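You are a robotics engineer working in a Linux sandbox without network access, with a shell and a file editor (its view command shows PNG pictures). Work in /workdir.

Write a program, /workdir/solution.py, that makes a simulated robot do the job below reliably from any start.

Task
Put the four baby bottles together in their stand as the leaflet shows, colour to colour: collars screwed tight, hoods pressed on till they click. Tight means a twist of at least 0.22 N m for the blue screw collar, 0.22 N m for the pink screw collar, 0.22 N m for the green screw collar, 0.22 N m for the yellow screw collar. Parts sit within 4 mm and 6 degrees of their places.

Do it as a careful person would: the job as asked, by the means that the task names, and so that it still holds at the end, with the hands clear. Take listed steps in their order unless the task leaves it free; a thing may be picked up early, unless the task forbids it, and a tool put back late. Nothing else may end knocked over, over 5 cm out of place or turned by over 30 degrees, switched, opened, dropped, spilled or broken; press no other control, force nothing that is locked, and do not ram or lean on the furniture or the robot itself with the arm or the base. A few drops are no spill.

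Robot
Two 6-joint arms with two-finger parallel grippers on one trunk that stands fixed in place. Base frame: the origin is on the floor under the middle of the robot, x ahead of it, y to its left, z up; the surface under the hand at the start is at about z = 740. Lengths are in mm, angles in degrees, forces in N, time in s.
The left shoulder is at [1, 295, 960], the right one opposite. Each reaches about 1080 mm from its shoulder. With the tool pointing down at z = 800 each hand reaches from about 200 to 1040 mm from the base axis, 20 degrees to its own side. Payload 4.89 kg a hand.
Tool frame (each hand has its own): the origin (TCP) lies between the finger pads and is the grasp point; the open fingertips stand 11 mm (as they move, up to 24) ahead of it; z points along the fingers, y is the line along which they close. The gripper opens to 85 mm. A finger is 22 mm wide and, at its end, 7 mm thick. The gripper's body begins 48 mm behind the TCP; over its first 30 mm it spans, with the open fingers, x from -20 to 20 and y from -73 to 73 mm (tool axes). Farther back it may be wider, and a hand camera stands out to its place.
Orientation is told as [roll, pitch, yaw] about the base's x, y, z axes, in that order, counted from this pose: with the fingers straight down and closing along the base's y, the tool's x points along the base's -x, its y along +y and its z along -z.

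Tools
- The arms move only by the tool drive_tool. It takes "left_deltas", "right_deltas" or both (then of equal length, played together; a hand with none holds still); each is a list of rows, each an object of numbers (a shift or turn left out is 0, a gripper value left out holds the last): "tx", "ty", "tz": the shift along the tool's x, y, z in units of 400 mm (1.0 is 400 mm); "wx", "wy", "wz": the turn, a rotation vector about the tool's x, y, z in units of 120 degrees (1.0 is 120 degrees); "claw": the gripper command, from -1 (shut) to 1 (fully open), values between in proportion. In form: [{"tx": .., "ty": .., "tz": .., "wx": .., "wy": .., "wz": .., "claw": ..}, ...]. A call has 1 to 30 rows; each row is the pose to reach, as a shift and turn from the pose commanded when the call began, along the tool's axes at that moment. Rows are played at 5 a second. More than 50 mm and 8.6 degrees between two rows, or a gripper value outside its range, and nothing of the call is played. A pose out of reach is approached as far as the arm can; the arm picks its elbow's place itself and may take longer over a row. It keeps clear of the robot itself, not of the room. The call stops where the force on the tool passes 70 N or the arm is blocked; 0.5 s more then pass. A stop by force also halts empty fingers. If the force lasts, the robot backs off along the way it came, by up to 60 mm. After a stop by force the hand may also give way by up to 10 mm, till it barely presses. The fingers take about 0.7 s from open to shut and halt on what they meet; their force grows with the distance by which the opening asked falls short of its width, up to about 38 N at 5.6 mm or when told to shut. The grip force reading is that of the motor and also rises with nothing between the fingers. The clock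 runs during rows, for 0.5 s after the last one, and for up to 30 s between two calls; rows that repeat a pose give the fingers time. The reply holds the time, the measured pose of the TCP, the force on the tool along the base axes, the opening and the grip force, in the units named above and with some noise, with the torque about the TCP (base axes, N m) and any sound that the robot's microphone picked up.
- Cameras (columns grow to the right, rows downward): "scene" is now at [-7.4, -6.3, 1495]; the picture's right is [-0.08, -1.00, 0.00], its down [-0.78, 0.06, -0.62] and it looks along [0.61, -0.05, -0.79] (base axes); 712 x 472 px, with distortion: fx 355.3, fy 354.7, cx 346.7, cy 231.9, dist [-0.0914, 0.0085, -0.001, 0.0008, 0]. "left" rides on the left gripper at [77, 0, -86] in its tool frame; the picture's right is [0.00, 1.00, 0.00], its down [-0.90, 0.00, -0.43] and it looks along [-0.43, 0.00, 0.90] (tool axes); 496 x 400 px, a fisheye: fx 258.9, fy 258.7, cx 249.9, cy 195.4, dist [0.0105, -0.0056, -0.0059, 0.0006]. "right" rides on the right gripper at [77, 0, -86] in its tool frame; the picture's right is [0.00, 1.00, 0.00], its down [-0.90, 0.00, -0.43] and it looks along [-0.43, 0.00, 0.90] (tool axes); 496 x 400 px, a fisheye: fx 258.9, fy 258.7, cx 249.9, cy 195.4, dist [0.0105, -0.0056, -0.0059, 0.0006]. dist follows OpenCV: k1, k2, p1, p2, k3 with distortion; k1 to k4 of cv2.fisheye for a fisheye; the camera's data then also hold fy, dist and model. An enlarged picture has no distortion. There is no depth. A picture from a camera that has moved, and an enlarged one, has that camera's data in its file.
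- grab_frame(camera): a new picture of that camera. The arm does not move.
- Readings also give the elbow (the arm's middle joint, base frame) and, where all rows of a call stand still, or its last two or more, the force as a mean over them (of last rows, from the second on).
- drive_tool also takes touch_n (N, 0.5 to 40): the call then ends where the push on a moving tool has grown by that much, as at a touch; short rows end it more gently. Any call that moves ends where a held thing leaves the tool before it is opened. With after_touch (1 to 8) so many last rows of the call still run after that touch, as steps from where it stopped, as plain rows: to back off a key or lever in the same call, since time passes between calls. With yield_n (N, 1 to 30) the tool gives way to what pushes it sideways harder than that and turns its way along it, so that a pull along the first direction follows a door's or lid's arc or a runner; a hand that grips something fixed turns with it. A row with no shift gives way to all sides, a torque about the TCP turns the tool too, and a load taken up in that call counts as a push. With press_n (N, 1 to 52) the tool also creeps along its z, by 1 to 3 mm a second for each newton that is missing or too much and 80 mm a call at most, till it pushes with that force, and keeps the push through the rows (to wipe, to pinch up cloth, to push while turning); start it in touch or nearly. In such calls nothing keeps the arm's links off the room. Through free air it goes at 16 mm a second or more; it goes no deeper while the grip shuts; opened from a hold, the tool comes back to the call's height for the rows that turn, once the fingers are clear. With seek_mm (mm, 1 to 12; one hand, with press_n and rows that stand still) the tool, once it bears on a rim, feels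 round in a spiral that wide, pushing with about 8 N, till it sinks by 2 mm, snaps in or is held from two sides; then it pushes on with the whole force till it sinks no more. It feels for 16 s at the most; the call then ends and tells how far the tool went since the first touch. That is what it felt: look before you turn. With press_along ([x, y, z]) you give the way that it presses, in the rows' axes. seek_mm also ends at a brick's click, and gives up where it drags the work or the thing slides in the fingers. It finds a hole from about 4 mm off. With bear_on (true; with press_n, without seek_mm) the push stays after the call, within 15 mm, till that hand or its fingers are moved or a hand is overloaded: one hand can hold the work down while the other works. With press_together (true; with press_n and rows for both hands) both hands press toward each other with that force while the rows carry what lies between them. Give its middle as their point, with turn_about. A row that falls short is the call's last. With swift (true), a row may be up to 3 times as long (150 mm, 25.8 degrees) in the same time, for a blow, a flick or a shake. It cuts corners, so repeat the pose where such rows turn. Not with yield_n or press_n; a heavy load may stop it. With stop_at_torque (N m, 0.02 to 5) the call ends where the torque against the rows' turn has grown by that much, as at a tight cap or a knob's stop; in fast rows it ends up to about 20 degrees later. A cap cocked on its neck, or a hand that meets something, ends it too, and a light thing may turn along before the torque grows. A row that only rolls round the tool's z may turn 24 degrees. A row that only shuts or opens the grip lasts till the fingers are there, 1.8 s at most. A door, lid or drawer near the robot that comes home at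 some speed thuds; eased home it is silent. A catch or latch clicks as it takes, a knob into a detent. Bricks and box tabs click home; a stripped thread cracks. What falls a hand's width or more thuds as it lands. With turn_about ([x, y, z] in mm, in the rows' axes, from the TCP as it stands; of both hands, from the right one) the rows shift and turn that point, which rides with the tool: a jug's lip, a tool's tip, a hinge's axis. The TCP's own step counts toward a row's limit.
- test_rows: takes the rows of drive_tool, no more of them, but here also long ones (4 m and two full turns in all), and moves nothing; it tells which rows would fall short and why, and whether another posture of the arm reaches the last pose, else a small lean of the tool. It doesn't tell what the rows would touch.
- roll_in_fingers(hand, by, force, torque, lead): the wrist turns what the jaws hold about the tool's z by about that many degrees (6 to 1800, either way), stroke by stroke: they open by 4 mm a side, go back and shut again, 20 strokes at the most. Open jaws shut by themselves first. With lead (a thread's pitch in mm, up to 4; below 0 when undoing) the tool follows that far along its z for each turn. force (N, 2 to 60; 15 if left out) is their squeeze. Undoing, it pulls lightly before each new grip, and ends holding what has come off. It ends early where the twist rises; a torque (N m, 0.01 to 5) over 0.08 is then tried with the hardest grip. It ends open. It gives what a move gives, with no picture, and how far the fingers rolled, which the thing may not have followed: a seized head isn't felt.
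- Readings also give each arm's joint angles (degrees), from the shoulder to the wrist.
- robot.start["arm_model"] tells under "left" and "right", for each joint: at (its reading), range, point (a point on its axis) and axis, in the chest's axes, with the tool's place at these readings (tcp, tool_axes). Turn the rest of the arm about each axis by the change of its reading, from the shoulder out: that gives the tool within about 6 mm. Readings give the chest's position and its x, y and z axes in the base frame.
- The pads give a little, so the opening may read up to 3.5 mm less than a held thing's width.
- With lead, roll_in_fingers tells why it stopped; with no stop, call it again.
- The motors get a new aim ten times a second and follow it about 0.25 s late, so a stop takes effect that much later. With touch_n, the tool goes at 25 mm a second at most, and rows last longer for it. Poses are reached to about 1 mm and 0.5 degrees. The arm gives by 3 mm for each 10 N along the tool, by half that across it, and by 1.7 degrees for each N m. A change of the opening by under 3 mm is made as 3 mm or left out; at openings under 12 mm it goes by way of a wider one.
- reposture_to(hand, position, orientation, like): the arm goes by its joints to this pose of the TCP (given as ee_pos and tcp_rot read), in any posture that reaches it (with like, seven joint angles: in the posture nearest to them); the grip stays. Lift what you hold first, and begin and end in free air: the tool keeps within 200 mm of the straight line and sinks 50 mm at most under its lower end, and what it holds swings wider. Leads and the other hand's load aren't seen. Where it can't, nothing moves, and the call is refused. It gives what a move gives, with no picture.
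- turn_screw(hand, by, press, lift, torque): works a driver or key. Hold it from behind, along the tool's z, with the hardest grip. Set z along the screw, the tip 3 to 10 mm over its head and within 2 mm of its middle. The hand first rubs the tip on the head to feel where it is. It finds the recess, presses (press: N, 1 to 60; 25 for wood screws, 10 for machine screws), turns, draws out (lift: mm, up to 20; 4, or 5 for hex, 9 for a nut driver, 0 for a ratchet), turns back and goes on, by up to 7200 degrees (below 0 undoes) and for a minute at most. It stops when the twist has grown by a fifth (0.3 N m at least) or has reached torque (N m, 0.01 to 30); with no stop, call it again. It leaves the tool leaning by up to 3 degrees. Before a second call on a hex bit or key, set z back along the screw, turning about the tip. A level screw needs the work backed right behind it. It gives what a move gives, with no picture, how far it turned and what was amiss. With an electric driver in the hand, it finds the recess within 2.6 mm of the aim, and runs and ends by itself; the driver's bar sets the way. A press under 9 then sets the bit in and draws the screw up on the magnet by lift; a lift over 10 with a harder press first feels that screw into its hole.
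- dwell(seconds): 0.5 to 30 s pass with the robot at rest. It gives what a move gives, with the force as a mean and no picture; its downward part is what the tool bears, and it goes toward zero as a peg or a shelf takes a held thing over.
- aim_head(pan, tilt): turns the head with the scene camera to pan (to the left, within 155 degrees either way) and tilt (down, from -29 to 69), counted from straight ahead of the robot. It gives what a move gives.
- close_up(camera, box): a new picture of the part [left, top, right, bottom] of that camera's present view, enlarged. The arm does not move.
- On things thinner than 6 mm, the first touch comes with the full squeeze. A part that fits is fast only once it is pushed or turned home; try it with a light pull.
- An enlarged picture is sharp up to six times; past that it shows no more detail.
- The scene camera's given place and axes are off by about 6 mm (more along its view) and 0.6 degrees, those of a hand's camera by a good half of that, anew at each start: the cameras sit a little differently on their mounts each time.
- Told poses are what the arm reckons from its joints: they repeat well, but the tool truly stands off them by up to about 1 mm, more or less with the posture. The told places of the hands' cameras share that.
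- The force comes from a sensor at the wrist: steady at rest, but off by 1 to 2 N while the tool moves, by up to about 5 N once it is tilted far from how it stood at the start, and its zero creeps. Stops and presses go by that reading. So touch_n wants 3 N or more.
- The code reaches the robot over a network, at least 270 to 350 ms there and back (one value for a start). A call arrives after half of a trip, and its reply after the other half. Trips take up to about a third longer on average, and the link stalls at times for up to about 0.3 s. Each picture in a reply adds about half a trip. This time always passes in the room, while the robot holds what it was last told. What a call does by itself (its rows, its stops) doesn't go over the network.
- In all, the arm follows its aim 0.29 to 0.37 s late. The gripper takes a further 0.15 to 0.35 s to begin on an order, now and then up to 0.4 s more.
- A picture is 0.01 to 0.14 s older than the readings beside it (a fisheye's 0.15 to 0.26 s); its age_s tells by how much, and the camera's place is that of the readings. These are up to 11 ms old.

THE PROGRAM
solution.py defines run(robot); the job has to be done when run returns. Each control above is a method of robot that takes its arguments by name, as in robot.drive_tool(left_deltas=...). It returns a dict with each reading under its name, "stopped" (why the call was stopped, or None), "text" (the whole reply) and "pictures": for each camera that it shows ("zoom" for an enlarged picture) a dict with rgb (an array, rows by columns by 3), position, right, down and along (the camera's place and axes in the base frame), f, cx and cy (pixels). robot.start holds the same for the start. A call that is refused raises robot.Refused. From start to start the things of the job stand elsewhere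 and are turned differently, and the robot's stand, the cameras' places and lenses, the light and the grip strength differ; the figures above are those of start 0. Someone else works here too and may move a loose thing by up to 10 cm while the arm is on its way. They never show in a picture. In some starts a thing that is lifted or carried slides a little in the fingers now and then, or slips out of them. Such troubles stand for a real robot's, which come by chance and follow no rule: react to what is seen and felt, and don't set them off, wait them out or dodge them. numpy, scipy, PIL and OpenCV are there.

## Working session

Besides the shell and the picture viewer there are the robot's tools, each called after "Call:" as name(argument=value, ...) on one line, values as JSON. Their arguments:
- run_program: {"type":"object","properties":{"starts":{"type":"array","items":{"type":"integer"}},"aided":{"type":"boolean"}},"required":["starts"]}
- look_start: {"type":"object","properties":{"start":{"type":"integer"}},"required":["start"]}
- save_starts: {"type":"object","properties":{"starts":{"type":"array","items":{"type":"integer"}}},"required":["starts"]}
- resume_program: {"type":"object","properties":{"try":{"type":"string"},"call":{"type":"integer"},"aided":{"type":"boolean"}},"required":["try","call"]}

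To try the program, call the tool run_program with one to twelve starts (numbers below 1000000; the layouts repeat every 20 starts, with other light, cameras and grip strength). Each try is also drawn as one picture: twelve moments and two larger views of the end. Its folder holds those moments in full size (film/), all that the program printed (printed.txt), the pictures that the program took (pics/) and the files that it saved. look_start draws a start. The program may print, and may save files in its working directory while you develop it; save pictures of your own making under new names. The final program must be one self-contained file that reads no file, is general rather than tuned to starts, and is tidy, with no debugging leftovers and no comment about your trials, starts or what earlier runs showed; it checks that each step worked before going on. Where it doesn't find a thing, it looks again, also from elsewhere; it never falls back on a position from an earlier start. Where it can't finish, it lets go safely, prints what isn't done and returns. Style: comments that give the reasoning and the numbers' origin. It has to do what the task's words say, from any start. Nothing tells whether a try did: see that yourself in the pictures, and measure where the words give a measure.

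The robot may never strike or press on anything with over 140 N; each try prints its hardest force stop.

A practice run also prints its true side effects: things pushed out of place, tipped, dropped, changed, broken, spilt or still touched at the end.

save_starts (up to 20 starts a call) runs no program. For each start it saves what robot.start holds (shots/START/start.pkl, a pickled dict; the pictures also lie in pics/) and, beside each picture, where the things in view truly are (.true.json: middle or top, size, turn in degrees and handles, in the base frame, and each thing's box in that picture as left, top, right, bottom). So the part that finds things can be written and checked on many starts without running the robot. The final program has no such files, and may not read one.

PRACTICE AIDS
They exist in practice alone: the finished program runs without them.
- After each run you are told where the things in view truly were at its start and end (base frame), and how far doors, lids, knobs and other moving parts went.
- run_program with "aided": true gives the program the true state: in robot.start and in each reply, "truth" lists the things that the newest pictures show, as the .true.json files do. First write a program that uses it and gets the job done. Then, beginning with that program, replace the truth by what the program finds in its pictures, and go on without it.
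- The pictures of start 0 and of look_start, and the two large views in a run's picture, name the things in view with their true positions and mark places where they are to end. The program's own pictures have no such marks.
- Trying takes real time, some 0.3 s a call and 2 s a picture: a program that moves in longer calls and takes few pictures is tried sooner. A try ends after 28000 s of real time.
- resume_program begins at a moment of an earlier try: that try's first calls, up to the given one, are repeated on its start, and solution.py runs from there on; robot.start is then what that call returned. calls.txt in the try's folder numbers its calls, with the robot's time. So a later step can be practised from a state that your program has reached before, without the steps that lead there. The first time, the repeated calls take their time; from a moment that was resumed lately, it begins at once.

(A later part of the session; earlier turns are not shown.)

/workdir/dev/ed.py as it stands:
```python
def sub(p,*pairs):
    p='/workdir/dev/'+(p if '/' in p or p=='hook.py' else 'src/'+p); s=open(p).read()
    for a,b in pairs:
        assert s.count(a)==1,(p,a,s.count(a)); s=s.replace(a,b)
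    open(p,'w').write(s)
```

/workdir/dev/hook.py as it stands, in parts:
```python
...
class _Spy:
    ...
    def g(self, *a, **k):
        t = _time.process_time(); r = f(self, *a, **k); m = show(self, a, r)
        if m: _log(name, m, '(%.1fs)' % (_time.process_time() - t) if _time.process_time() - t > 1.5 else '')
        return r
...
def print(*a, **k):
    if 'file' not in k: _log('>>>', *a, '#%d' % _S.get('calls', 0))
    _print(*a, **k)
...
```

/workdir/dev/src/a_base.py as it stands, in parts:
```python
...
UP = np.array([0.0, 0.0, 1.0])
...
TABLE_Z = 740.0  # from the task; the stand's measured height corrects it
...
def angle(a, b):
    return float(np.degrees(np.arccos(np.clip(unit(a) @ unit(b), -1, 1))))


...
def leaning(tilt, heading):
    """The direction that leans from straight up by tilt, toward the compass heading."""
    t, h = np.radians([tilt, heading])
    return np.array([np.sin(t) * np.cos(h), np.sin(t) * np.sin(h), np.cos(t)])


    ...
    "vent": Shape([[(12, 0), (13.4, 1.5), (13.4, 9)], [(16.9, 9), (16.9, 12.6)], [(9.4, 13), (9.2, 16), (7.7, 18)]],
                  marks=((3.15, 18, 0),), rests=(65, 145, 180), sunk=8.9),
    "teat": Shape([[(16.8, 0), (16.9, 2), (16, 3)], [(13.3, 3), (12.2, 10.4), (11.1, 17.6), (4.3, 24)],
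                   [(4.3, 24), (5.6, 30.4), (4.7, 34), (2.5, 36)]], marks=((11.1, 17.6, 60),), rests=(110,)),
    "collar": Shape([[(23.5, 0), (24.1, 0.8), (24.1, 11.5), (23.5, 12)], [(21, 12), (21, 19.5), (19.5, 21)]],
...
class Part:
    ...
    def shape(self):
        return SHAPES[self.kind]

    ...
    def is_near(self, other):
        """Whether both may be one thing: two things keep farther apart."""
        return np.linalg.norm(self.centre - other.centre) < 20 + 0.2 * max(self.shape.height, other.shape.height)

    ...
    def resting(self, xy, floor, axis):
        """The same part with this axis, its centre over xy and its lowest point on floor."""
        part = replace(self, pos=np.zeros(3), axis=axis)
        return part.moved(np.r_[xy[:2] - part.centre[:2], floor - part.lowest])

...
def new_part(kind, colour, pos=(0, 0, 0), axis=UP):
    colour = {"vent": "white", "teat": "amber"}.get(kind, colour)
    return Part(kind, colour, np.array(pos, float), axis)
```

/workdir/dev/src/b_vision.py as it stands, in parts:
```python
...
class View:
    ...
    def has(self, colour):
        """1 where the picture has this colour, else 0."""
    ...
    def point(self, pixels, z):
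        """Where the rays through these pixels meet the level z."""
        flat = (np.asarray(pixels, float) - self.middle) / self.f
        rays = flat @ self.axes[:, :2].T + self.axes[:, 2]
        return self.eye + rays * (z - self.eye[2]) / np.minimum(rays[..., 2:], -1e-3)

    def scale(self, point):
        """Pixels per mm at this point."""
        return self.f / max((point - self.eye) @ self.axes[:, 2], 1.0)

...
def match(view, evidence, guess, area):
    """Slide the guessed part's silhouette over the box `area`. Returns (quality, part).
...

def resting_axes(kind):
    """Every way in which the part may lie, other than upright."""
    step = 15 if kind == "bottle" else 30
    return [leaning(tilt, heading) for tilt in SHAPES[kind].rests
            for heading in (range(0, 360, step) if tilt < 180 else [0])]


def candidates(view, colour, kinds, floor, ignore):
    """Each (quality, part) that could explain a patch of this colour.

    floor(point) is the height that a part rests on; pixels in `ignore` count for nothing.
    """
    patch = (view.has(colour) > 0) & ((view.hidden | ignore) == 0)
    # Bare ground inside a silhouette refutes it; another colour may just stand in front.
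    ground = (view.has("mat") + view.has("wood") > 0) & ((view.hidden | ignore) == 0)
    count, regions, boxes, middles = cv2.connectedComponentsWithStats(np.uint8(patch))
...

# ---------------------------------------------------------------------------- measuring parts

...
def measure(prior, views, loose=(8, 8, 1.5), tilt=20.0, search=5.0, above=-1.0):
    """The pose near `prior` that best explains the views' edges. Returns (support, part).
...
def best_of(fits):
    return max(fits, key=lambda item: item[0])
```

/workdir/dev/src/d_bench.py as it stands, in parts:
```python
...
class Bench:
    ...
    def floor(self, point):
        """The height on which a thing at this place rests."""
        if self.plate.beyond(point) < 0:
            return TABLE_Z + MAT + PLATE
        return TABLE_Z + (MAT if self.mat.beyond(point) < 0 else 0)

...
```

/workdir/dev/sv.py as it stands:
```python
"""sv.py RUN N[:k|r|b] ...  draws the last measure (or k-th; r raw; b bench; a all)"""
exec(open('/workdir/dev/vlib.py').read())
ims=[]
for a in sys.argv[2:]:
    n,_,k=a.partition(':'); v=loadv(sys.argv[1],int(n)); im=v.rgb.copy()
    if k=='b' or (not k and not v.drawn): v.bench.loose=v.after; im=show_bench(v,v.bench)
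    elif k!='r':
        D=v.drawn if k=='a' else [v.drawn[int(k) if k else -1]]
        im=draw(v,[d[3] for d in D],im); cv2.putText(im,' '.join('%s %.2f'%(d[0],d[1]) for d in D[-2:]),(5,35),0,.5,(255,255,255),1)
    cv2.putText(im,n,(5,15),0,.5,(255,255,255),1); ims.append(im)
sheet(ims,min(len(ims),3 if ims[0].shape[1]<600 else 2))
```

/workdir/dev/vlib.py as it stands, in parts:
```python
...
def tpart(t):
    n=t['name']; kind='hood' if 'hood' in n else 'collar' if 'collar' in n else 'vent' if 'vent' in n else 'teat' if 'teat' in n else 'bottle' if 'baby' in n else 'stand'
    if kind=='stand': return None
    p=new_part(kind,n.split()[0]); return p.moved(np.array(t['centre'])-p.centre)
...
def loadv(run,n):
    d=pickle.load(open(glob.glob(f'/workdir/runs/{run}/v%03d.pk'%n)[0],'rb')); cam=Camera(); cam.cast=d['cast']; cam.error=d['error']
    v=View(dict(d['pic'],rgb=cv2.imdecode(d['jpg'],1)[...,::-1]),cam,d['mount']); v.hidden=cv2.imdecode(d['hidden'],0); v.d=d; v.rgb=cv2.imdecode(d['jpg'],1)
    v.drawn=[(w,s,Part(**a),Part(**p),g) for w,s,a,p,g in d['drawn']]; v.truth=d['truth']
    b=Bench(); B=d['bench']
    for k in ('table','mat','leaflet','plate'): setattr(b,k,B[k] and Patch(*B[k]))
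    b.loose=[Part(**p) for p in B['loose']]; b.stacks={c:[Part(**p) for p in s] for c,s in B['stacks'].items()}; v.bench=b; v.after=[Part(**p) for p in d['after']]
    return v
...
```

```bash
cd /workdir; F='route none|calibrate|m [0-9]+ (tried|<genexpr>|<listcomp>)'; grep -v -E "$F" runs/016_start118/log.txt | awk '$1>=455 && $1<=600 || $1>=930 && $1<=965 || $1>=1100 && $1<=1127 || $1>=1300 && $1<=1385' | cut -c1-165
```

```text
455 feel left short 0.3 off [ 0.3 -0.1  0.3] F [-0.4, 0.0, 0.8] 
459 grip left gap 33.6 f 33 F [-0.1, -0.6, 0.7] 
460 >>> INJECT drop vent [611.  135.8 787.7] t0.4 #230
465 grip left gap 0.0 f 26 F [0.3, -0.6, 0.1] 
465 >>> 465 s: injected: the held thing left the tool #233
473 update v79 n=15 {'vent': 3} 
473 update v80 n=15 {'vent': 3} 
473 route vent [607.1 121.9 756. ] t0.0 right slant 0 cost 44 -> green seat #239 
481 update v81 n=15 {'vent': 3} 
481    m 82 gauge vent [604.9 121.4 755.8] t0.2 d [-0.1 -0.3 -0.2] s0.68 ERR [-0.1  0.4 -0.2] tt0
481 route vent [604.9 121.4 755.8] t0.2 right slant 0 cost 44 -> green seat #242 
484    m 83 gauge vent [605.5 121.8 755.9] t0.1 d [-0.  -0.  -0.1] s0.71 ERR [ 0.5  0.8 -0.1] tt0
490 feel right short -0.3 off [ 0.5 -0.3 -0.3] F [-0.6, -0.1, 0.3] 
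493 grip right gap 33.3 f 33 F [-0.6, 0.2, 0.6] 
497    m 84 check_held vent [ 668.4 -122.1  897.7] t0.4 d [0.  0.2 0.5] s0.54 ERR [ 0.4 -0.1  0.7] tt0
497    m 84 check_held vent [ 668.2 -122.1  897.9] t0.6 d [-0.1  0.2  0.7] s0.55 ERR [ 0.2 -0.1  0.9] tt0
497    m 84 check_top green bottle [ 640.6 -128.3  806.6] t0.4 d [ 0.5  1.  -0.4] s0.63 ERR [ 0.6  0.7 -0.4] tt0
502 feel right short -0.4 off [-0.1  0.1 -0.4] F [-0.5, 0.2, 0.2] 
506    m 85 inspect vent [ 640.3 -128.4  856.8] t0.4 d [-0.2 -0.  -0.2] s0.72 ERR [ 0.3  0.6 -0.2] tt0
506    m 85 inspect green bottle [ 640.4 -128.7  806.7] t0.2 d [-0.2 -0.4  0. ] s0.42 ERR [ 0.4  0.3 -0.3] tt0
506 route vent [ 498.6 -418.4  756. ] t0.0 right slant 0 cost 51 -> pink seat #257 
510 update v86 n=14 {'vent': 2} 
510    m 87 gauge vent [ 498.6 -419.1  755.6] t0.5 d [-1.6 -0.2 -0.4] s0.35 ERR [-1.4 -0.1 -0.4] tt180
510 route vent [ 498.6 -419.1  755.6] t0.5 right slant 0 cost 51 -> pink seat #260 
514    m 88 gauge vent [ 498.8 -418.4  756.7] t3.0 d [-2.2  0.7 -0.4] s0.35 ERR [-1.2  0.6  0.7] tt180
520 feel right short -0.4 off [-0.1 -0.3 -0.4] F [-0.5, -0.1, 0.2] 
524 grip right gap 30.3 f 33 F [-0.8, -0.1, 2.4] 
529    m 89 check_held vent [664.9 -41.4 898. ] t2.4 d [-0.7  1.2  0.1] s0.35 ERR [-2.1 -0.4  1. ] tt174
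529    m 89 check_held vent [664.9 -41.7 898.5] t6.3 d [-0.7  0.9  0.6] s0.36 ERR [-2.1 -0.7  1.5] tt174
529    m 89 check_held vent [667.2 -40.7 895. ] t65.0 d [-0.1  1.5  2.1] s0.33 ERR [ 0.2  0.3 -2. ] tt174
529    m 89 check_held vent [672.2 -39.2 888.1] t40.3 d [ 5.3  3.1 -4.3] s0.29 ERR [ 5.2  1.8 -8.9] tt174
529    m 89 check_held vent [669.6 -39.8 891.2] t15.0 d [ 3.3  2.6 -0.9] s0.27 ERR [ 2.6  1.2 -5.8] tt174
529    m 89 check_held vent [665.  -41.7 898.3] t6.1 d [-0.6  1.   6.4] s0.35 ERR [-2.  -0.7  1.3] tt174
529    m 89 check_held vent [662.9 -41.7 901. ] t11.1 d [-2.1  1.1  9. ] s0.28 ERR [-4.1 -0.7  4. ] tt174
529    m 89 check_held vent [667.6 -40.2 889.6] t33.2 d [ 3.2  2.7 -2.7] s0.26 ERR [ 0.6  0.8 -7.4] tt174
529    m 89 check_held vent [666.2 -43.5 887.4] t66.4 d [ 2.2 -0.4 -5.5] s0.21 ERR [-0.8 -2.5 -9.6] tt174
529 >>> The vent has slid in the fingers; setting it down to take it anew. #269
534    m 90 check_held vent [ 514.4 -112.2  798.2] t4.0 d [-0.6  1.4  0.8] s0.40 ERR [-1.6 -0.2  2.2] tt174
534    m 90 check_held vent [ 514.6 -112.3  798. ] t6.1 d [-0.4  1.3  0.6] s0.40 ERR [-1.4 -0.3  2. ] tt174
534    m 90 check_held vent [ 519.  -110.8  792.1] t58.7 d [ 2.4  2.2 -0.3] s0.41 ERR [ 3.   1.2 -3.9] tt174
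534    m 90 check_held vent [ 521.7 -110.   788.4] t43.1 d [ 5.5  3.2 -3.5] s0.36 ERR [ 5.7  2.  -7.6] tt174
534    m 90 check_held vent [ 519.3 -110.6  791.2] t17.2 d [ 3.7  2.7 -0.3] s0.34 ERR [ 3.3  1.4 -4.8] tt174
534    m 90 check_held vent [ 514.8 -112.1  797.8] t5.9 d [-0.2  1.4  6.4] s0.40 ERR [-1.2 -0.1  1.8] tt174
534    m 90 check_held vent [ 514.7 -111.6  797.1] t2.8 d [0.4 2.1 5.6] s0.35 ERR [-1.3  0.4  1.1] tt174
534    m 90 check_held vent [ 521.2 -110.4  782. ] t35.3 d [ 7.5  3.5 -9.9] s0.25 ERR [  5.2   1.6 -14. ] tt174
534    m 90 check_held vent [ 513.5 -115.6  791.3] t65.3 d [ 0.2 -1.6 -1. ] s0.20 ERR [-2.5 -3.6 -4.7] tt174
540 feel right short 0.8 off [ 0.4 -0.1  0.8] F [-0.1, 0.0, 0.7] 
543 route vent [ 515. -113.  758.] t0.0 right slant 0 cost 39 -> pink seat #275 
545 update v91 n=14 {'vent': 2} 
545    m 92 gauge vent [ 515.2 -113.8  755.5] t0.5 d [-1.5 -0.2 -0.5] s0.35 ERR [-0.8  0.2 -0.5] tt180
545 route vent [ 515.2 -113.8  755.5] t0.5 right slant 0 cost 39 -> pink seat #278 
549 route vent [ 517.7 -113.2  751.2] t8.0 right slant 0 cost 41 -> pink seat #280 
552    m 94 gauge vent [ 514.9 -114.1  757.3] t4.3 d [-2.  -1.  -0.2] s0.39 ERR [-1.1 -0.1  1.3] tt180
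552 route vent [ 514.9 -114.1  757.3] t4.3 right slant 0 cost 40 -> pink seat #282 
555    m 95 gauge vent [ 514.6 -113.5  757.3] t6.8 d [-2.7 -0.4 -0.3] s0.37 ERR [-1.4  0.5  1.3] tt180
561 feel right short -0.4 off [-0.6 -0.3 -0.5] F [-0.8, 0.1, 0.2] 
564 grip right gap 30.3 f 33 F [-1.0, -0.2, 0.6] 
568    m 96 check_held vent [666.5 -42.6 896.6] t2.4 d [-0.4  1.5 -0.2] s0.31 ERR [-1.5 -0.6  1.6] tt174
568    m 96 check_held vent [666.9 -42.9 896.7] t8.5 d [-0.   1.1 -0.1] s0.35 ERR [-1.1 -0.9  1.7] tt174
568    m 96 check_held vent [667.7 -41.9 895.1] t70.0 d [-0.9  1.7  3.3] s0.33 ERR [-0.3  0.1  0.1] tt174
568    m 96 check_held vent [668.5 -41.3 896.9] t47.6 d [0.3 2.5 5.7] s0.25 ERR [0.5 0.7 1.9] tt174
568    m 96 check_held vent [668.  -42.3 894.6] t6.2 d [0.4 1.6 3.7] s0.31 ERR [ 0.  -0.3 -0.4] tt174
568    m 96 check_held vent [667.2 -42.8 896.1] t8.3 d [0.3 1.3 5.3] s0.34 ERR [-0.8 -0.8  1.1] tt174
568    m 96 check_held vent [663.8 -42.9 901. ] t11.8 d [-2.5  1.4 10.1] s0.30 ERR [-4.2 -0.9  6. ] tt174
568    m 96 check_held vent [669.8 -42.1 888.8] t29.4 d [ 4.2  2.2 -2.5] s0.29 ERR [ 1.8 -0.1 -6.2] tt174
568    m 96 check_held vent [666.  -46.2 890.9] t66.0 d [ 0.8 -1.7 -0.9] s0.23 ERR [-2.  -4.2 -4.1] tt174
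568 >>> The vent has slid in the fingers; setting it down to take it anew. #291
572    m 97 check_held vent [ 514.6 -111.4  798.6] t3.1 d [-0.3  1.5  0.3] s0.40 ERR [-1.4 -0.4  1.6] tt174
572    m 97 check_held vent [ 515.4 -111.1  797.4] t5.3 d [ 0.5  1.7 -0.9] s0.41 ERR [-0.6 -0.1  0.4] tt174
572    m 97 check_held vent [ 517.5 -110.4  794.7] t65.4 d [1.  2.  1.4] s0.39 ERR [ 1.5  0.6 -2.3] tt174
572    m 97 check_held vent [ 523.3 -108.9  786.7] t37.6 d [ 7.2  3.6 -6.1] s0.35 ERR [  7.3   2.1 -10.3] tt174
572    m 97 check_held vent [ 518.2 -110.1  793.4] t11.3 d [2.6 2.6 1. ] s0.37 ERR [ 2.2  0.9 -3.6] tt174
572    m 97 check_held vent [ 515.6 -111.1  797.1] t5.7 d [0.7 1.8 4.8] s0.40 ERR [-0.4 -0.1  0.1] tt174
572    m 97 check_held vent [ 519.9 -109.4  788. ] t12.3 d [ 5.8  3.6 -4.4] s0.26 ERR [ 3.9  1.6 -9. ] tt174
572    m 97 check_held vent [ 512.5 -113.1  796.1] t47.4 d [-1.1  0.1  3.4] s0.18 ERR [-3.5 -2.1 -0.9] tt174
572    m 97 check_held vent [ 514.7 -115.1  791.4] t66.0 d [ 1.5 -1.8 -1.9] s0.21 ERR [-1.3 -4.1 -5.6] tt174
576   ! 295 drive_tool stopped in row 9 (right hand): the force on the tool changed by as much as  []
579 feel right short 0.7 off [ 0.3 -0.2  0.7] F [-0.9, 0.1, 0.3] 
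582 route vent [ 515. -113.  758.] t0.0 right slant 0 cost 39 -> pink seat #297 
584 update v98 n=14 {'vent': 2} 
584    m 99 gauge vent [ 515.  -113.7  755.5] t0.5 d [-1.3 -0.1 -0.5] s0.36 ERR [-1.  -0.7 -0.5] tt180
584 route vent [ 515.  -113.7  755.5] t0.5 right slant 0 cost 39 -> pink seat #300 
589 route vent [ 517.3 -113.   750.9] t9.3 right slant 0 cost 42 -> pink seat #302 
592 >>> 592 s: the vent is not where it was #304
600 update v103 n=14 {'vent': 2} 
600 update v104 n=14 {'vent': 2} 
600 route vent [ 515.5 -112.9  756. ] t0.0 left slant 0 cost 45 -> pink seat #310 
934 update v153 n=14 {'vent': 2} 
934    m 154 gauge vent [478.3  76.3 755.4] t0.4 d [-0.8  0.3 -0.6] s0.38 ERR [ 0.3 -0.7 -0.6] tt180
934 route vent [478.3  76.3 755.4] t0.4 left slant 0 cost 41 -> pink seat #464 
938    m 155 gauge vent [478.2  75.9 755.5] t0.2 d [-1.4  0.8 -0.5] s0.39 ERR [ 0.2 -1.1 -0.5] tt180
944 feel left short 0.2 off [-0.2  0.4  0.2] F [0.2, -0.5, -0.3] 
948 grip left gap 31.2 f 32 F [-0.4, -0.3, 2.4] 
952    m 156 check_held vent [664.4 -63.2 897.4] t4.3 d [-0.1  0.7  0.7] s0.37 ERR [-0.6 -1.2  1.4] tt175
952    m 156 check_held vent [664.9 -63.6 896.7] t6.7 d [ 0.4  0.3 -0.1] s0.39 ERR [-0.1 -1.6  0.7] tt175
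952    m 156 check_held vent [667.1 -64.7 893.4] t59.1 d [1.  0.  1.7] s0.43 ERR [ 2.1 -2.7 -2.6] tt175
952    m 156 check_held vent [669.7 -66.2 889.3] t43.1 d [ 4.  -1.7 -1.9] s0.37 ERR [ 4.7 -4.2 -6.7] tt175
952    m 156 check_held vent [669.4 -66.2 889. ] t25.5 d [ 4.3 -2.1 -1.8] s0.34 ERR [ 4.4 -4.2 -7. ] tt175
952    m 156 check_held vent [665.1 -63.7 896.3] t7.0 d [0.6 0.2 5.6] s0.39 ERR [ 0.1 -1.7  0.3] tt175
952    m 156 check_held vent [663.4 -62.4 898.5] t13.5 d [-0.5  1.1  7.6] s0.34 ERR [-1.6 -0.4  2.5] tt175
952    m 156 check_held vent [669.3 -65.7 883.8] t30.4 d [ 5.9 -2.5 -7.4] s0.28 ERR [  4.3  -3.7 -12.2] tt175
952    m 156 check_held vent [659.2 -61.2 897.6] t57.1 d [-3.8  1.8  5.8] s0.18 ERR [-5.8  0.8  1.6] tt175
952    m 156 check_top pink bottle [640.2 -51.1 806.6] t0.4 d [ 0.5 -0.6 -0.4] s0.59 ERR [ 0.2 -1.1 -0.4] tt0
958 feel left short 3.4 off [0.6 0.3 3.4] F [0.8, 0.3, 6.1] 
960 feel left short 2.9 off [ 0.8 -0.2  2.9] F [0.9, 0.8, 13.2] 
965    m 157 inspect vent [642.5 -51.6 857.1] t0.3 d [ 2.5 -0.5  0.1] s0.49 ERR [ 0.5 -1.6 -3.9] tt180
965    m 157 inspect vent [642.5 -51.6 857.2] t0.3 d [ 2.5 -0.5 -7.8] s0.49 ERR [ 0.5 -1.6 -3.8] tt180
965    m 157 inspect pink bottle [645.7 -52.8 806.8] t1.2 d [ 5.6 -1.7  0.3] s0.32 ERR [ 5.7 -2.8 -0.2] tt0
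965 >>> 965 s: the teats #480
1100 feel right short 7.9 off [ 0.6 -0.2  7.9] F [-0.4, -1.1, 3.5] 
1103    m 179 check_held teat [668.7 -42.7 929. ] t0.5 d [ 0.4 -0.2  0.2] s0.54 ERR [ 0.7  0.3 -0. ] tt0
1103    m 179 check_held teat [668.8 -42.7 928.8] t0.6 d [ 0.6 -0.1 -0. ] s0.54 ERR [ 0.8  0.3 -0.2] tt0
1103    m 179 check_held teat [668.9 -42.6 928.7] t0.6 d [ 0.7 -0.1  7.8] s0.54 ERR [ 0.9  0.4 -0.3] tt0
1103    m 179 check_held teat [670.  -42.6 917.9] t4.3 d [ 1.8 -0.1  5.1] s0.25 ERR [  2.    0.4 -11.1] tt0
1103    m 179 check_held teat [667.7 -42.4 913.6] t10.4 d [-0.5  0.1  8.7] s0.26 ERR [ -0.3   0.6 -15.4] tt0
1103    m 179 check_top vent [642.2 -50.3 857.1] t0.4 d [ 0.4 -0.3 -0.1] s0.50 ERR [ 0.2 -0.3 -3.9] tt180
1106   ! 560 drive_tool stopped in row 6 (right hand): the force on the tool changed by as much as  []
1108 feel right short 8.1 off [0.7 1.  8.1] F [-0.5, -0.1, 1.1] 
1108   ! 561 drive_tool stopped in row 7 (right hand): the force on the tool changed by as much as  []
1110 feel right short 8.1 off [ 0.2 -0.3  8.1] F [0.0, -0.1, 1.9] 
1110   ! 562 drive_tool stopped in row 7 (right hand): the force on the tool changed by as much as  []
1112 feel right short 8.0 off [-0.7  0.   8. ] F [-0.1, 0.0, 1.8] 
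1115    m 180 check_held teat [669.3 -43.4 929.9] t0.3 d [0.2 0.  0.4] s0.54 ERR [ 1.3  0.6 -0.1] tt0
1115    m 180 check_held teat [669.3 -43.5 930. ] t0.3 d [0.1 0.  0.5] s0.55 ERR [1.3 0.5 0. ] tt0
1115    m 180 check_held teat [669.4 -43.4 929.8] t0.4 d [0.3 0.1 8.3] s0.55 ERR [ 1.4  0.6 -0.2] tt0
1115    m 180 check_held teat [670.  -43.9 920.2] t3.9 d [ 0.8 -0.4  6.7] s0.26 ERR [ 2.   0.1 -9.8] tt0
1115    m 180 check_held teat [671.4 -41.8 909.3] t9.2 d [2.2 1.7 3.8] s0.20 ERR [  3.4   2.2 -20.7] tt0
1115    m 180 check_top vent [641.5 -50.4 857.3] t0.4 d [-0.6 -0.1  0.1] s0.49 ERR [ 0.5 -0.4 -3.7] tt180
1118   ! 567 drive_tool stopped in row 6 (right hand): the force on the tool changed by as much as  []
1120 feel right short 8.6 off [-0.1  0.2  8.6] F [-0.5, 0.2, 1.4] 
1120   ! 568 drive_tool stopped in row 7 (right hand): the force on the tool changed by as much as  []
1122 feel right short 8.5 off [0.3 0.5 8.5] F [-0.2, 0.0, 1.4] 
1122   ! 569 drive_tool stopped in row 7 (right hand): the force on the tool changed by as much as  []
1124 feel right short 8.2 off [0.5 0.2 8.2] F [-0.1, -0.4, 2.1] 
1126 >>> 1126 s: the teat does not go onto its seat #570
1303 >>> INJECT drop teat [ 526.4 -176.4 1031.7] t0.4 #668
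1303   ! 669 drive_tool  ['heard: thud']
1305 grip right gap 38.1 f 0 F [0.0, -0.1, 0.1] 
1308 grip right gap 21.9 f 0 F [0.1, -0.3, -0.1] 
1308 >>> 1308 s: injected: the held thing left the tool #671
1313 update v207 n=10 {'vent': 1, 'teat*': 1} 
1313 update v208 n=10 {'vent': 1, 'teat*': 1} 
1333 update v209 n=10 {'vent': 1, 'teat*': 1} 
1333    m 210 gauge blue collar [ 529.8 -284.9  757.7] t0.4 d [0.1 0.  0.2] s0.78 ERR [-0.2  0.1  0.7] tt0
1338    m 211 gauge blue collar [ 530.1 -284.8  757.9] t0.3 d [0.1 0.  0.4] s0.82 ERR [0.1 0.2 0.9] tt0
1344 feel right short -0.5 off [-0.3 -0.5 -0.5] F [0.4, -0.4, 1.3] 
1347 grip right gap 48.0 f 33 F [0.5, -1.0, 0.8] 
1351    m 212 check_held blue collar [ 634.6 -443.2  799. ] t0.4 d [0.2 0.1 0.2] s0.75 ERR [-0.4 -0.2  1. ] tt0
1351    m 212 check_held blue collar [ 634.6 -443.2  799. ] t0.4 d [0.2 0.1 0.2] s0.75 ERR [-0.4 -0.2  1. ] tt0
1357 feel right short -0.4 off [-0.5  0.  -0.4] F [0.4, -1.2, 0.3] 
1381 update v213 n=10 {'vent': 1, 'teat*': 1} 
1381    m 214 gauge teat [ 513.9 -207.5  757.4] t110.1 d [-0. -0. -0.] s0.67 ERR [-0.1 -0.5  0.4] tt110
1381 >>> 1381 s: there is no way to take the teat #695
```

```bash
cd /workdir; python3 dev/sv.py 016_start118 87:r 88:r 89:r 214:r 157:r 179:r; grep -E 'm (87|88) tried' runs/016_start118/log.txt | cut -c1-130
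```

```text
510    m 87 tried vent [ 500.2 -418.9  751. ] t2.0 d [ 1.7 -0.5 -5. ] s0.50 ERR [ 0.2  0.1 -5. ] tt180
510    m 87 tried vent [ 500.2 -418.9  751. ] t1.8 d [ 1.7  0.1 -5. ] s0.50 ERR [ 0.2  0.1 -5. ] tt180
514    m 88 tried vent [ 501.1 -419.1  751.6] t5.7 d [ 2.4 -0.  -4. ] s0.47 ERR [ 1.1 -0.1 -4.4] tt180
514    m 88 tried vent [ 501.  -419.1  751.7] t5.4 d [ 2.  -0.5 -4.3] s0.47 ERR [ 1.  -0.1 -4.3] tt180
```

View /workdir/dev/v.png

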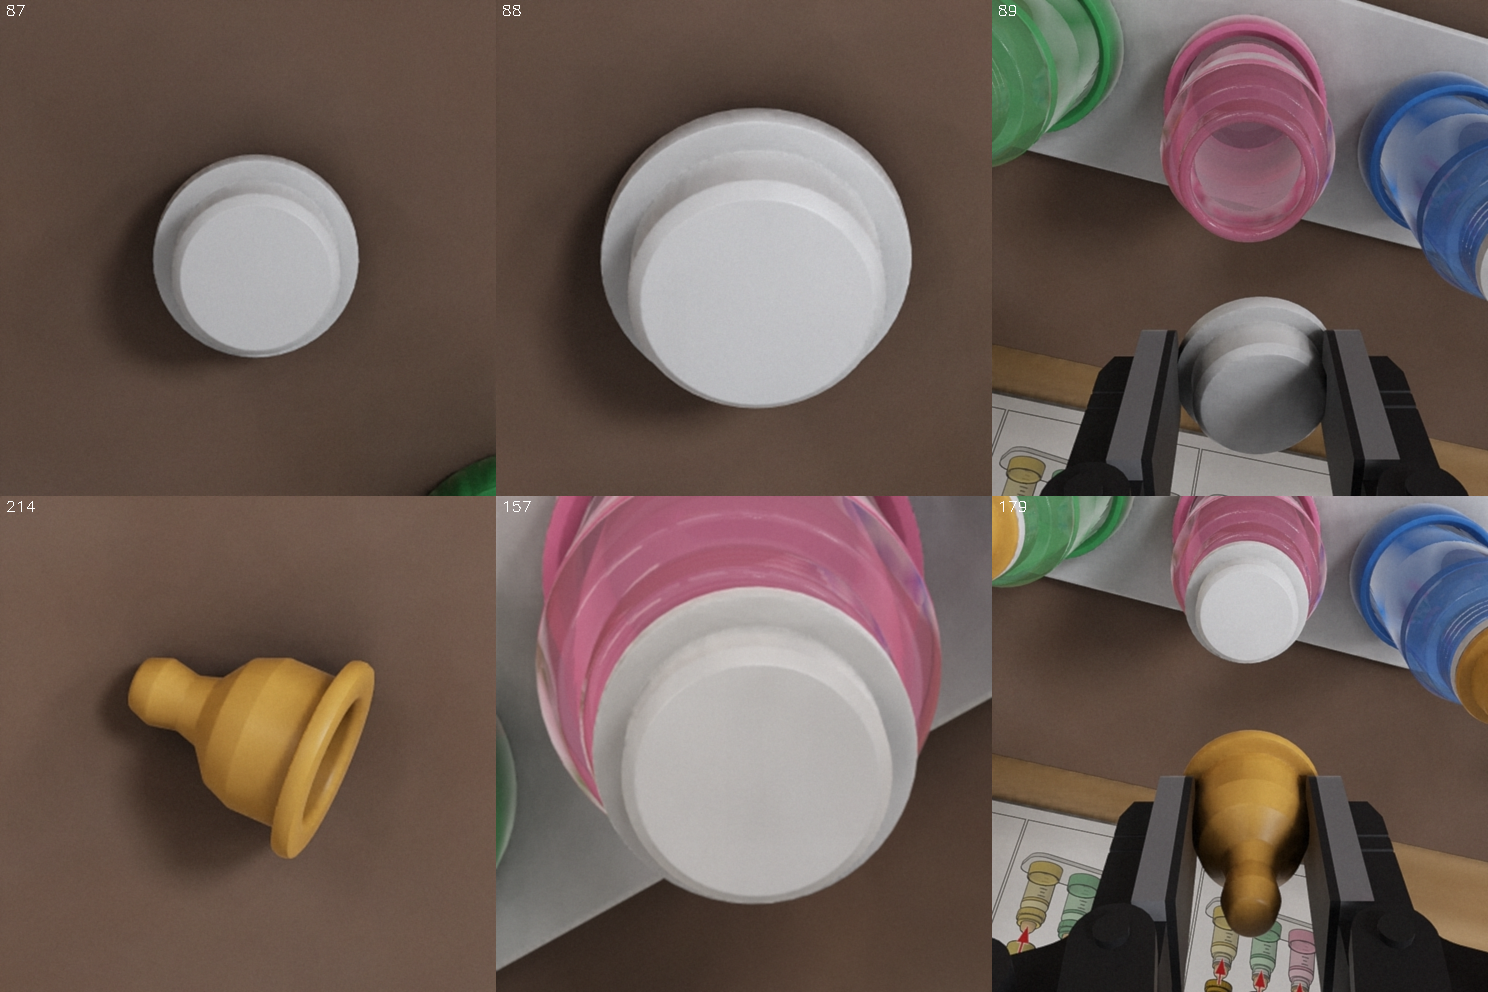

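```bash
cd /workdir; python3 dev/sv.py 016_start117 102 114
```

```text
(no output)
```

View /workdir/dev/v.png

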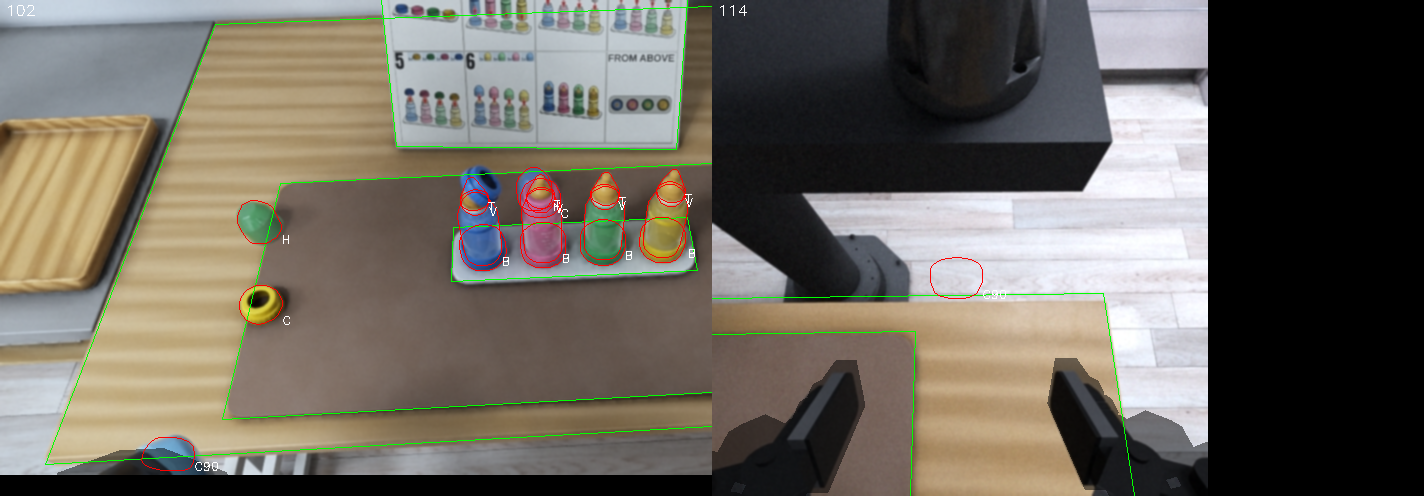

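```bash
cd /workdir; cp -r dev/src dev/src_015; python3 - <<'E'
exec(open('dev/ed.py').read())
s=open('dev/src/b_vision.py').read()
a=s.index('def candidates('); b=s.index('# ---------------------------------------------------------------------------- measuring parts')
s=s[:a]+'''def patches(view, colour, ignore):
    """(Middle, box, evidence for match) of each patch of this colour; pixels in `ignore` count for nothing."""
    patch = (view.has(colour) > 0) & ((view.hidden | ignore) == 0)
    # Bare ground inside a silhouette refutes it; another colour may just stand in front.
    ground = (view.has("mat") + view.has("wood") > 0) & ((view.hidden | ignore) == 0)
    count, regions, boxes, middles = cv2.connectedComponentsWithStats(np.uint8(patch))
    for index in range(1, count):
        if boxes[index, 4] > 250 * view.scale(view.point(middles[index], TABLE_Z + 25)) ** 2:  # half a vent on edge
            # A collar's bore has the collar's colour, but is far darker than its outside.
            own = patch & (view.value > 0.5 * np.median(view.value[regions == index]))
            # White that goes on into the leaflet or the stand is no vent.
            spill = view.has(colour) if colour == "white" else own
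            yield middles[index], boxes[index, :4], [np.float32(m) for m in (own - 0.5 * ground, patch | ground, spill)]


def candidates(view, colour, kinds, floor, ignore, enough=0.72):
    """Each (quality, part) that could explain a patch of this colour, resting on floor(point).

    Where an upright part has the quality `enough`, fallen ones are not tried.
    """
    found = []
    for middle, box, evidence in patches(view, colour, ignore):
        spot = view.point(middle, TABLE_Z + 25)

        def tried(kind, axis):
            guess = new_part(kind, colour).resting(spot, floor(spot), axis)
            guess = guess.resting(view.point(middle, guess.centre[2]), floor(spot), axis)
            quality, part = match(view, evidence, guess, box)
            # Parts stand upright unless they have fallen, so a tie goes to upright.
            return quality - (0 if axis is UP else 0.05 if kind == "bottle" else 0.15), part

        upright = [tried(kind, UP) for kind in kinds]
        found += upright
        for quality, part in upright:
            if best_of(upright)[0] < enough or (part.kind == "bottle" and quality > 0.3):
                found += [tried(part.kind, axis) for axis in axes_at(part.kind, part.shape.rests)]
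    return found


def tumbled(view, part, ignore, may_be):
    """Each (quality, part) for this part lying anyhow, with its centre at any point where may_be(point)."""
    found = []
    for middle, box, evidence in patches(view, part.colour, ignore):
        centres = filter(may_be, (view.point(middle, TABLE_Z + up) for up in range(12, 180, 12)))
        for centre, axis in product(centres, axes_at(part.kind, range(0, 181, 18 if part.kind == "bottle" else 30))):
            guess = replace(part, pos=centre - axis * part.shape.height / 2, axis=axis)
            if guess.lowest > TABLE_Z - 6:
                found.append(match(view, evidence, guess, box))
    return found


def shortlist(options, count):
    """The best few of these (quality, part) that differ; a silhouette leaves open which way a part faces."""
    parts = []
    for quality, part in sorted(options, key=lambda item: -item[0]):
        if len(parts) < count and quality > 0.2 and not any(
                part.is_near(other) and angle(part.axis, other.axis) < 20 for other in parts):
            parts.append(part)
    return parts


'''+s[b:]
a=s.index('def resting_axes('); b=s.index('def patches(')
s=s[:a]+'''def axes_at(kind, tilts):
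    """Axes with these tilts, toward all sides, as closely spaced as the kind's length calls for."""
    step = 15 if kind == "bottle" else 30
    return [leaning(tilt, heading) for tilt in tilts
            for heading in np.linspace(0, 360, max(round(360 * np.sin(np.radians(tilt)) / step), 1), endpoint=False)]


'''+s[b:]
open('dev/src/b_vision.py','w').write(s)
sub('a_base.py',("marks=((3.15, 18, 0),), rests=(65","marks=((3.15, 18, 0), (12, 0, 180)), rests=(65"),
 ("marks=((11.1, 17.6, 60),), rests=(110,))","marks=((11.1, 17.6, 60),), rests=(110,))"))
E
cat > dev/t21.py <<'E'
"""gauge alternatives on one view"""
exec(open('/workdir/dev/vlib.py').read())
cv2.setNumThreads(1)
for a in sys.argv[1:]:
    r,n=a.split(':'); v=loadv(r,int(n)); rough=[d for d in v.drawn if d[0] in('tried','inspect')][0][2]; b=v.bench
    T=[(t['centre'],t['tilt']) for t in v.truth if (q:=tpart(t)) is not None and q.kind==rough.kind and np.linalg.norm(q.centre-rough.centre)<50]; print(a,rough,T)
    for name,f in (('floor',lambda:candidates(v,rough.colour,[rough.kind],b.floor,np.zeros_like(v.hidden),1)),('tumbled',lambda:tumbled(v,rough,np.zeros_like(v.hidden),lambda p:np.linalg.norm(p-rough.centre)<40))):
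        t=time.time(); O=f(); t1=time.time(); G=shortlist(O,6); R=[measure(g,[v],(8,8,3 if name=='floor' else 8),6 if g.kind=='bottle' else 20,6) for g in G]
        print('  ',name,len(O),'%.1fs+%.1fs'%(t1-t,time.time()-t1),' | '.join('%d>%d z%.0f s%.2f'%(g.tilt,p.tilt,p.centre[2],s) for g,(s,p) in zip(G,R)))
E
export OMP_NUM_THREADS=1; timeout 500 python3 dev/t21.py 016_start118:87 016_start118:88 016_start118:214 016_start116:43 016_start116:38 016_start118:82
```

```text
016_start118:87 vent [([500.0, -419.0, 756.0], 180)]
   floor 20 0.7s+2.2s 0>1 z751 s0.50 | 179>178 z755 s0.60 | 144>178 z755 s0.60 | 144>178 z755 s0.60 | 144>179 z755 s0.59 | 144>178 z755 s0.60
   tumbled 184 6.9s+1.7s 0>1 z751 s0.50 | 179>178 z755 s0.60 | 149>178 z755 s0.60 | 30>35 z751 s0.53 | 149>178 z755 s0.58 | 149>178 z755 s0.59
016_start118:88 vent [([500.0, -419.0, 756.0], 180)]
   floor 20 1.9s+1.9s 0>5 z752 s0.47 | 179>178 z756 s0.64 | 144>179 z756 s0.64 | 144>179 z756 s0.64 | 65>48 z752 s0.51 | 144>179 z756 s0.58
   tumbled 184 21.8s+1.9s 149>179 z756 s0.64 | 0>6 z751 s0.48 | 30>46 z752 s0.51 | 179>179 z756 s0.64 | 30>46 z752 s0.51 | 149>179 z756 s0.64
016_start118:214 teat [([514.0, -207.0, 757.0], 110)]
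   floor 12 0.4s+1.6s 109>110 z757 s0.67 | 0>3 z762 s0.26 | 109>117 z759 s0.21 | 109>106 z757 s0.21 | 109>110 z757 s0.67 | 109>107 z758 s0.24
   tumbled 166 6.7s+1.4s 119>110 z757 s0.67 | 90>110 z757 s0.67 | 90>92 z751 s0.25 | 90>109 z756 s0.25 | 119>120 z745 s0.23 | 90>93 z785 s0.38
016_start116:43 green bottle [([533.0, -119.0, 803.0], 90)]
   floor 25 1.5s+2.7s 0>7 z809 s0.23 | 90>90 z782 s0.33 | 90>88 z781 s0.17 | 90>95 z780 s0.28 | 90>93 z781 s0.14 | 90>91 z780 s0.14
   tumbled 550 28.6s+2.6s 107>109 z809 s0.35 | 143>144 z813 s0.32 | 90>89 z811 s0.29 | 36>36 z809 s0.21 | 54>58 z812 s0.25 | 72>73 z815 s0.23
016_start116:38 green bottle [([533.0, -119.0, 803.0], 90)]
   floor 25 1.0s+2.4s 90>89 z778 s0.23 | 90>89 z785 s0.29 | 0>4 z809 s0.20 | 90>84 z781 s0.19 | 90>86 z785 s0.23 | 90>94 z780 s0.17
   tumbled 304 15.1s+2.4s 36>43 z795 s0.24 | 90>86 z785 s0.26 | 143>140 z801 s0.41 | 90>89 z803 s0.69 | 107>98 z803 s0.32 | 107>101 z799 s0.32
016_start118:82 vent [([605.0, 121.0, 756.0], 0)]
   floor 20 0.7s+1.9s 0>0 z755 s0.68 | 144>136 z760 s0.47 | 179>169 z760 s0.48 | 144>137 z760 s0.46 | 144>167 z761 s0.45 | 144>169 z760 s0.47
   tumbled 184 6.7s+2.5s 30>0 z755 s0.69 | 0>0 z755 s0.69 | 149>141 z760 s0.46 | 179>169 z760 s0.47 | 149>157 z768 s0.42 | 149>162 z764 s0.41
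```

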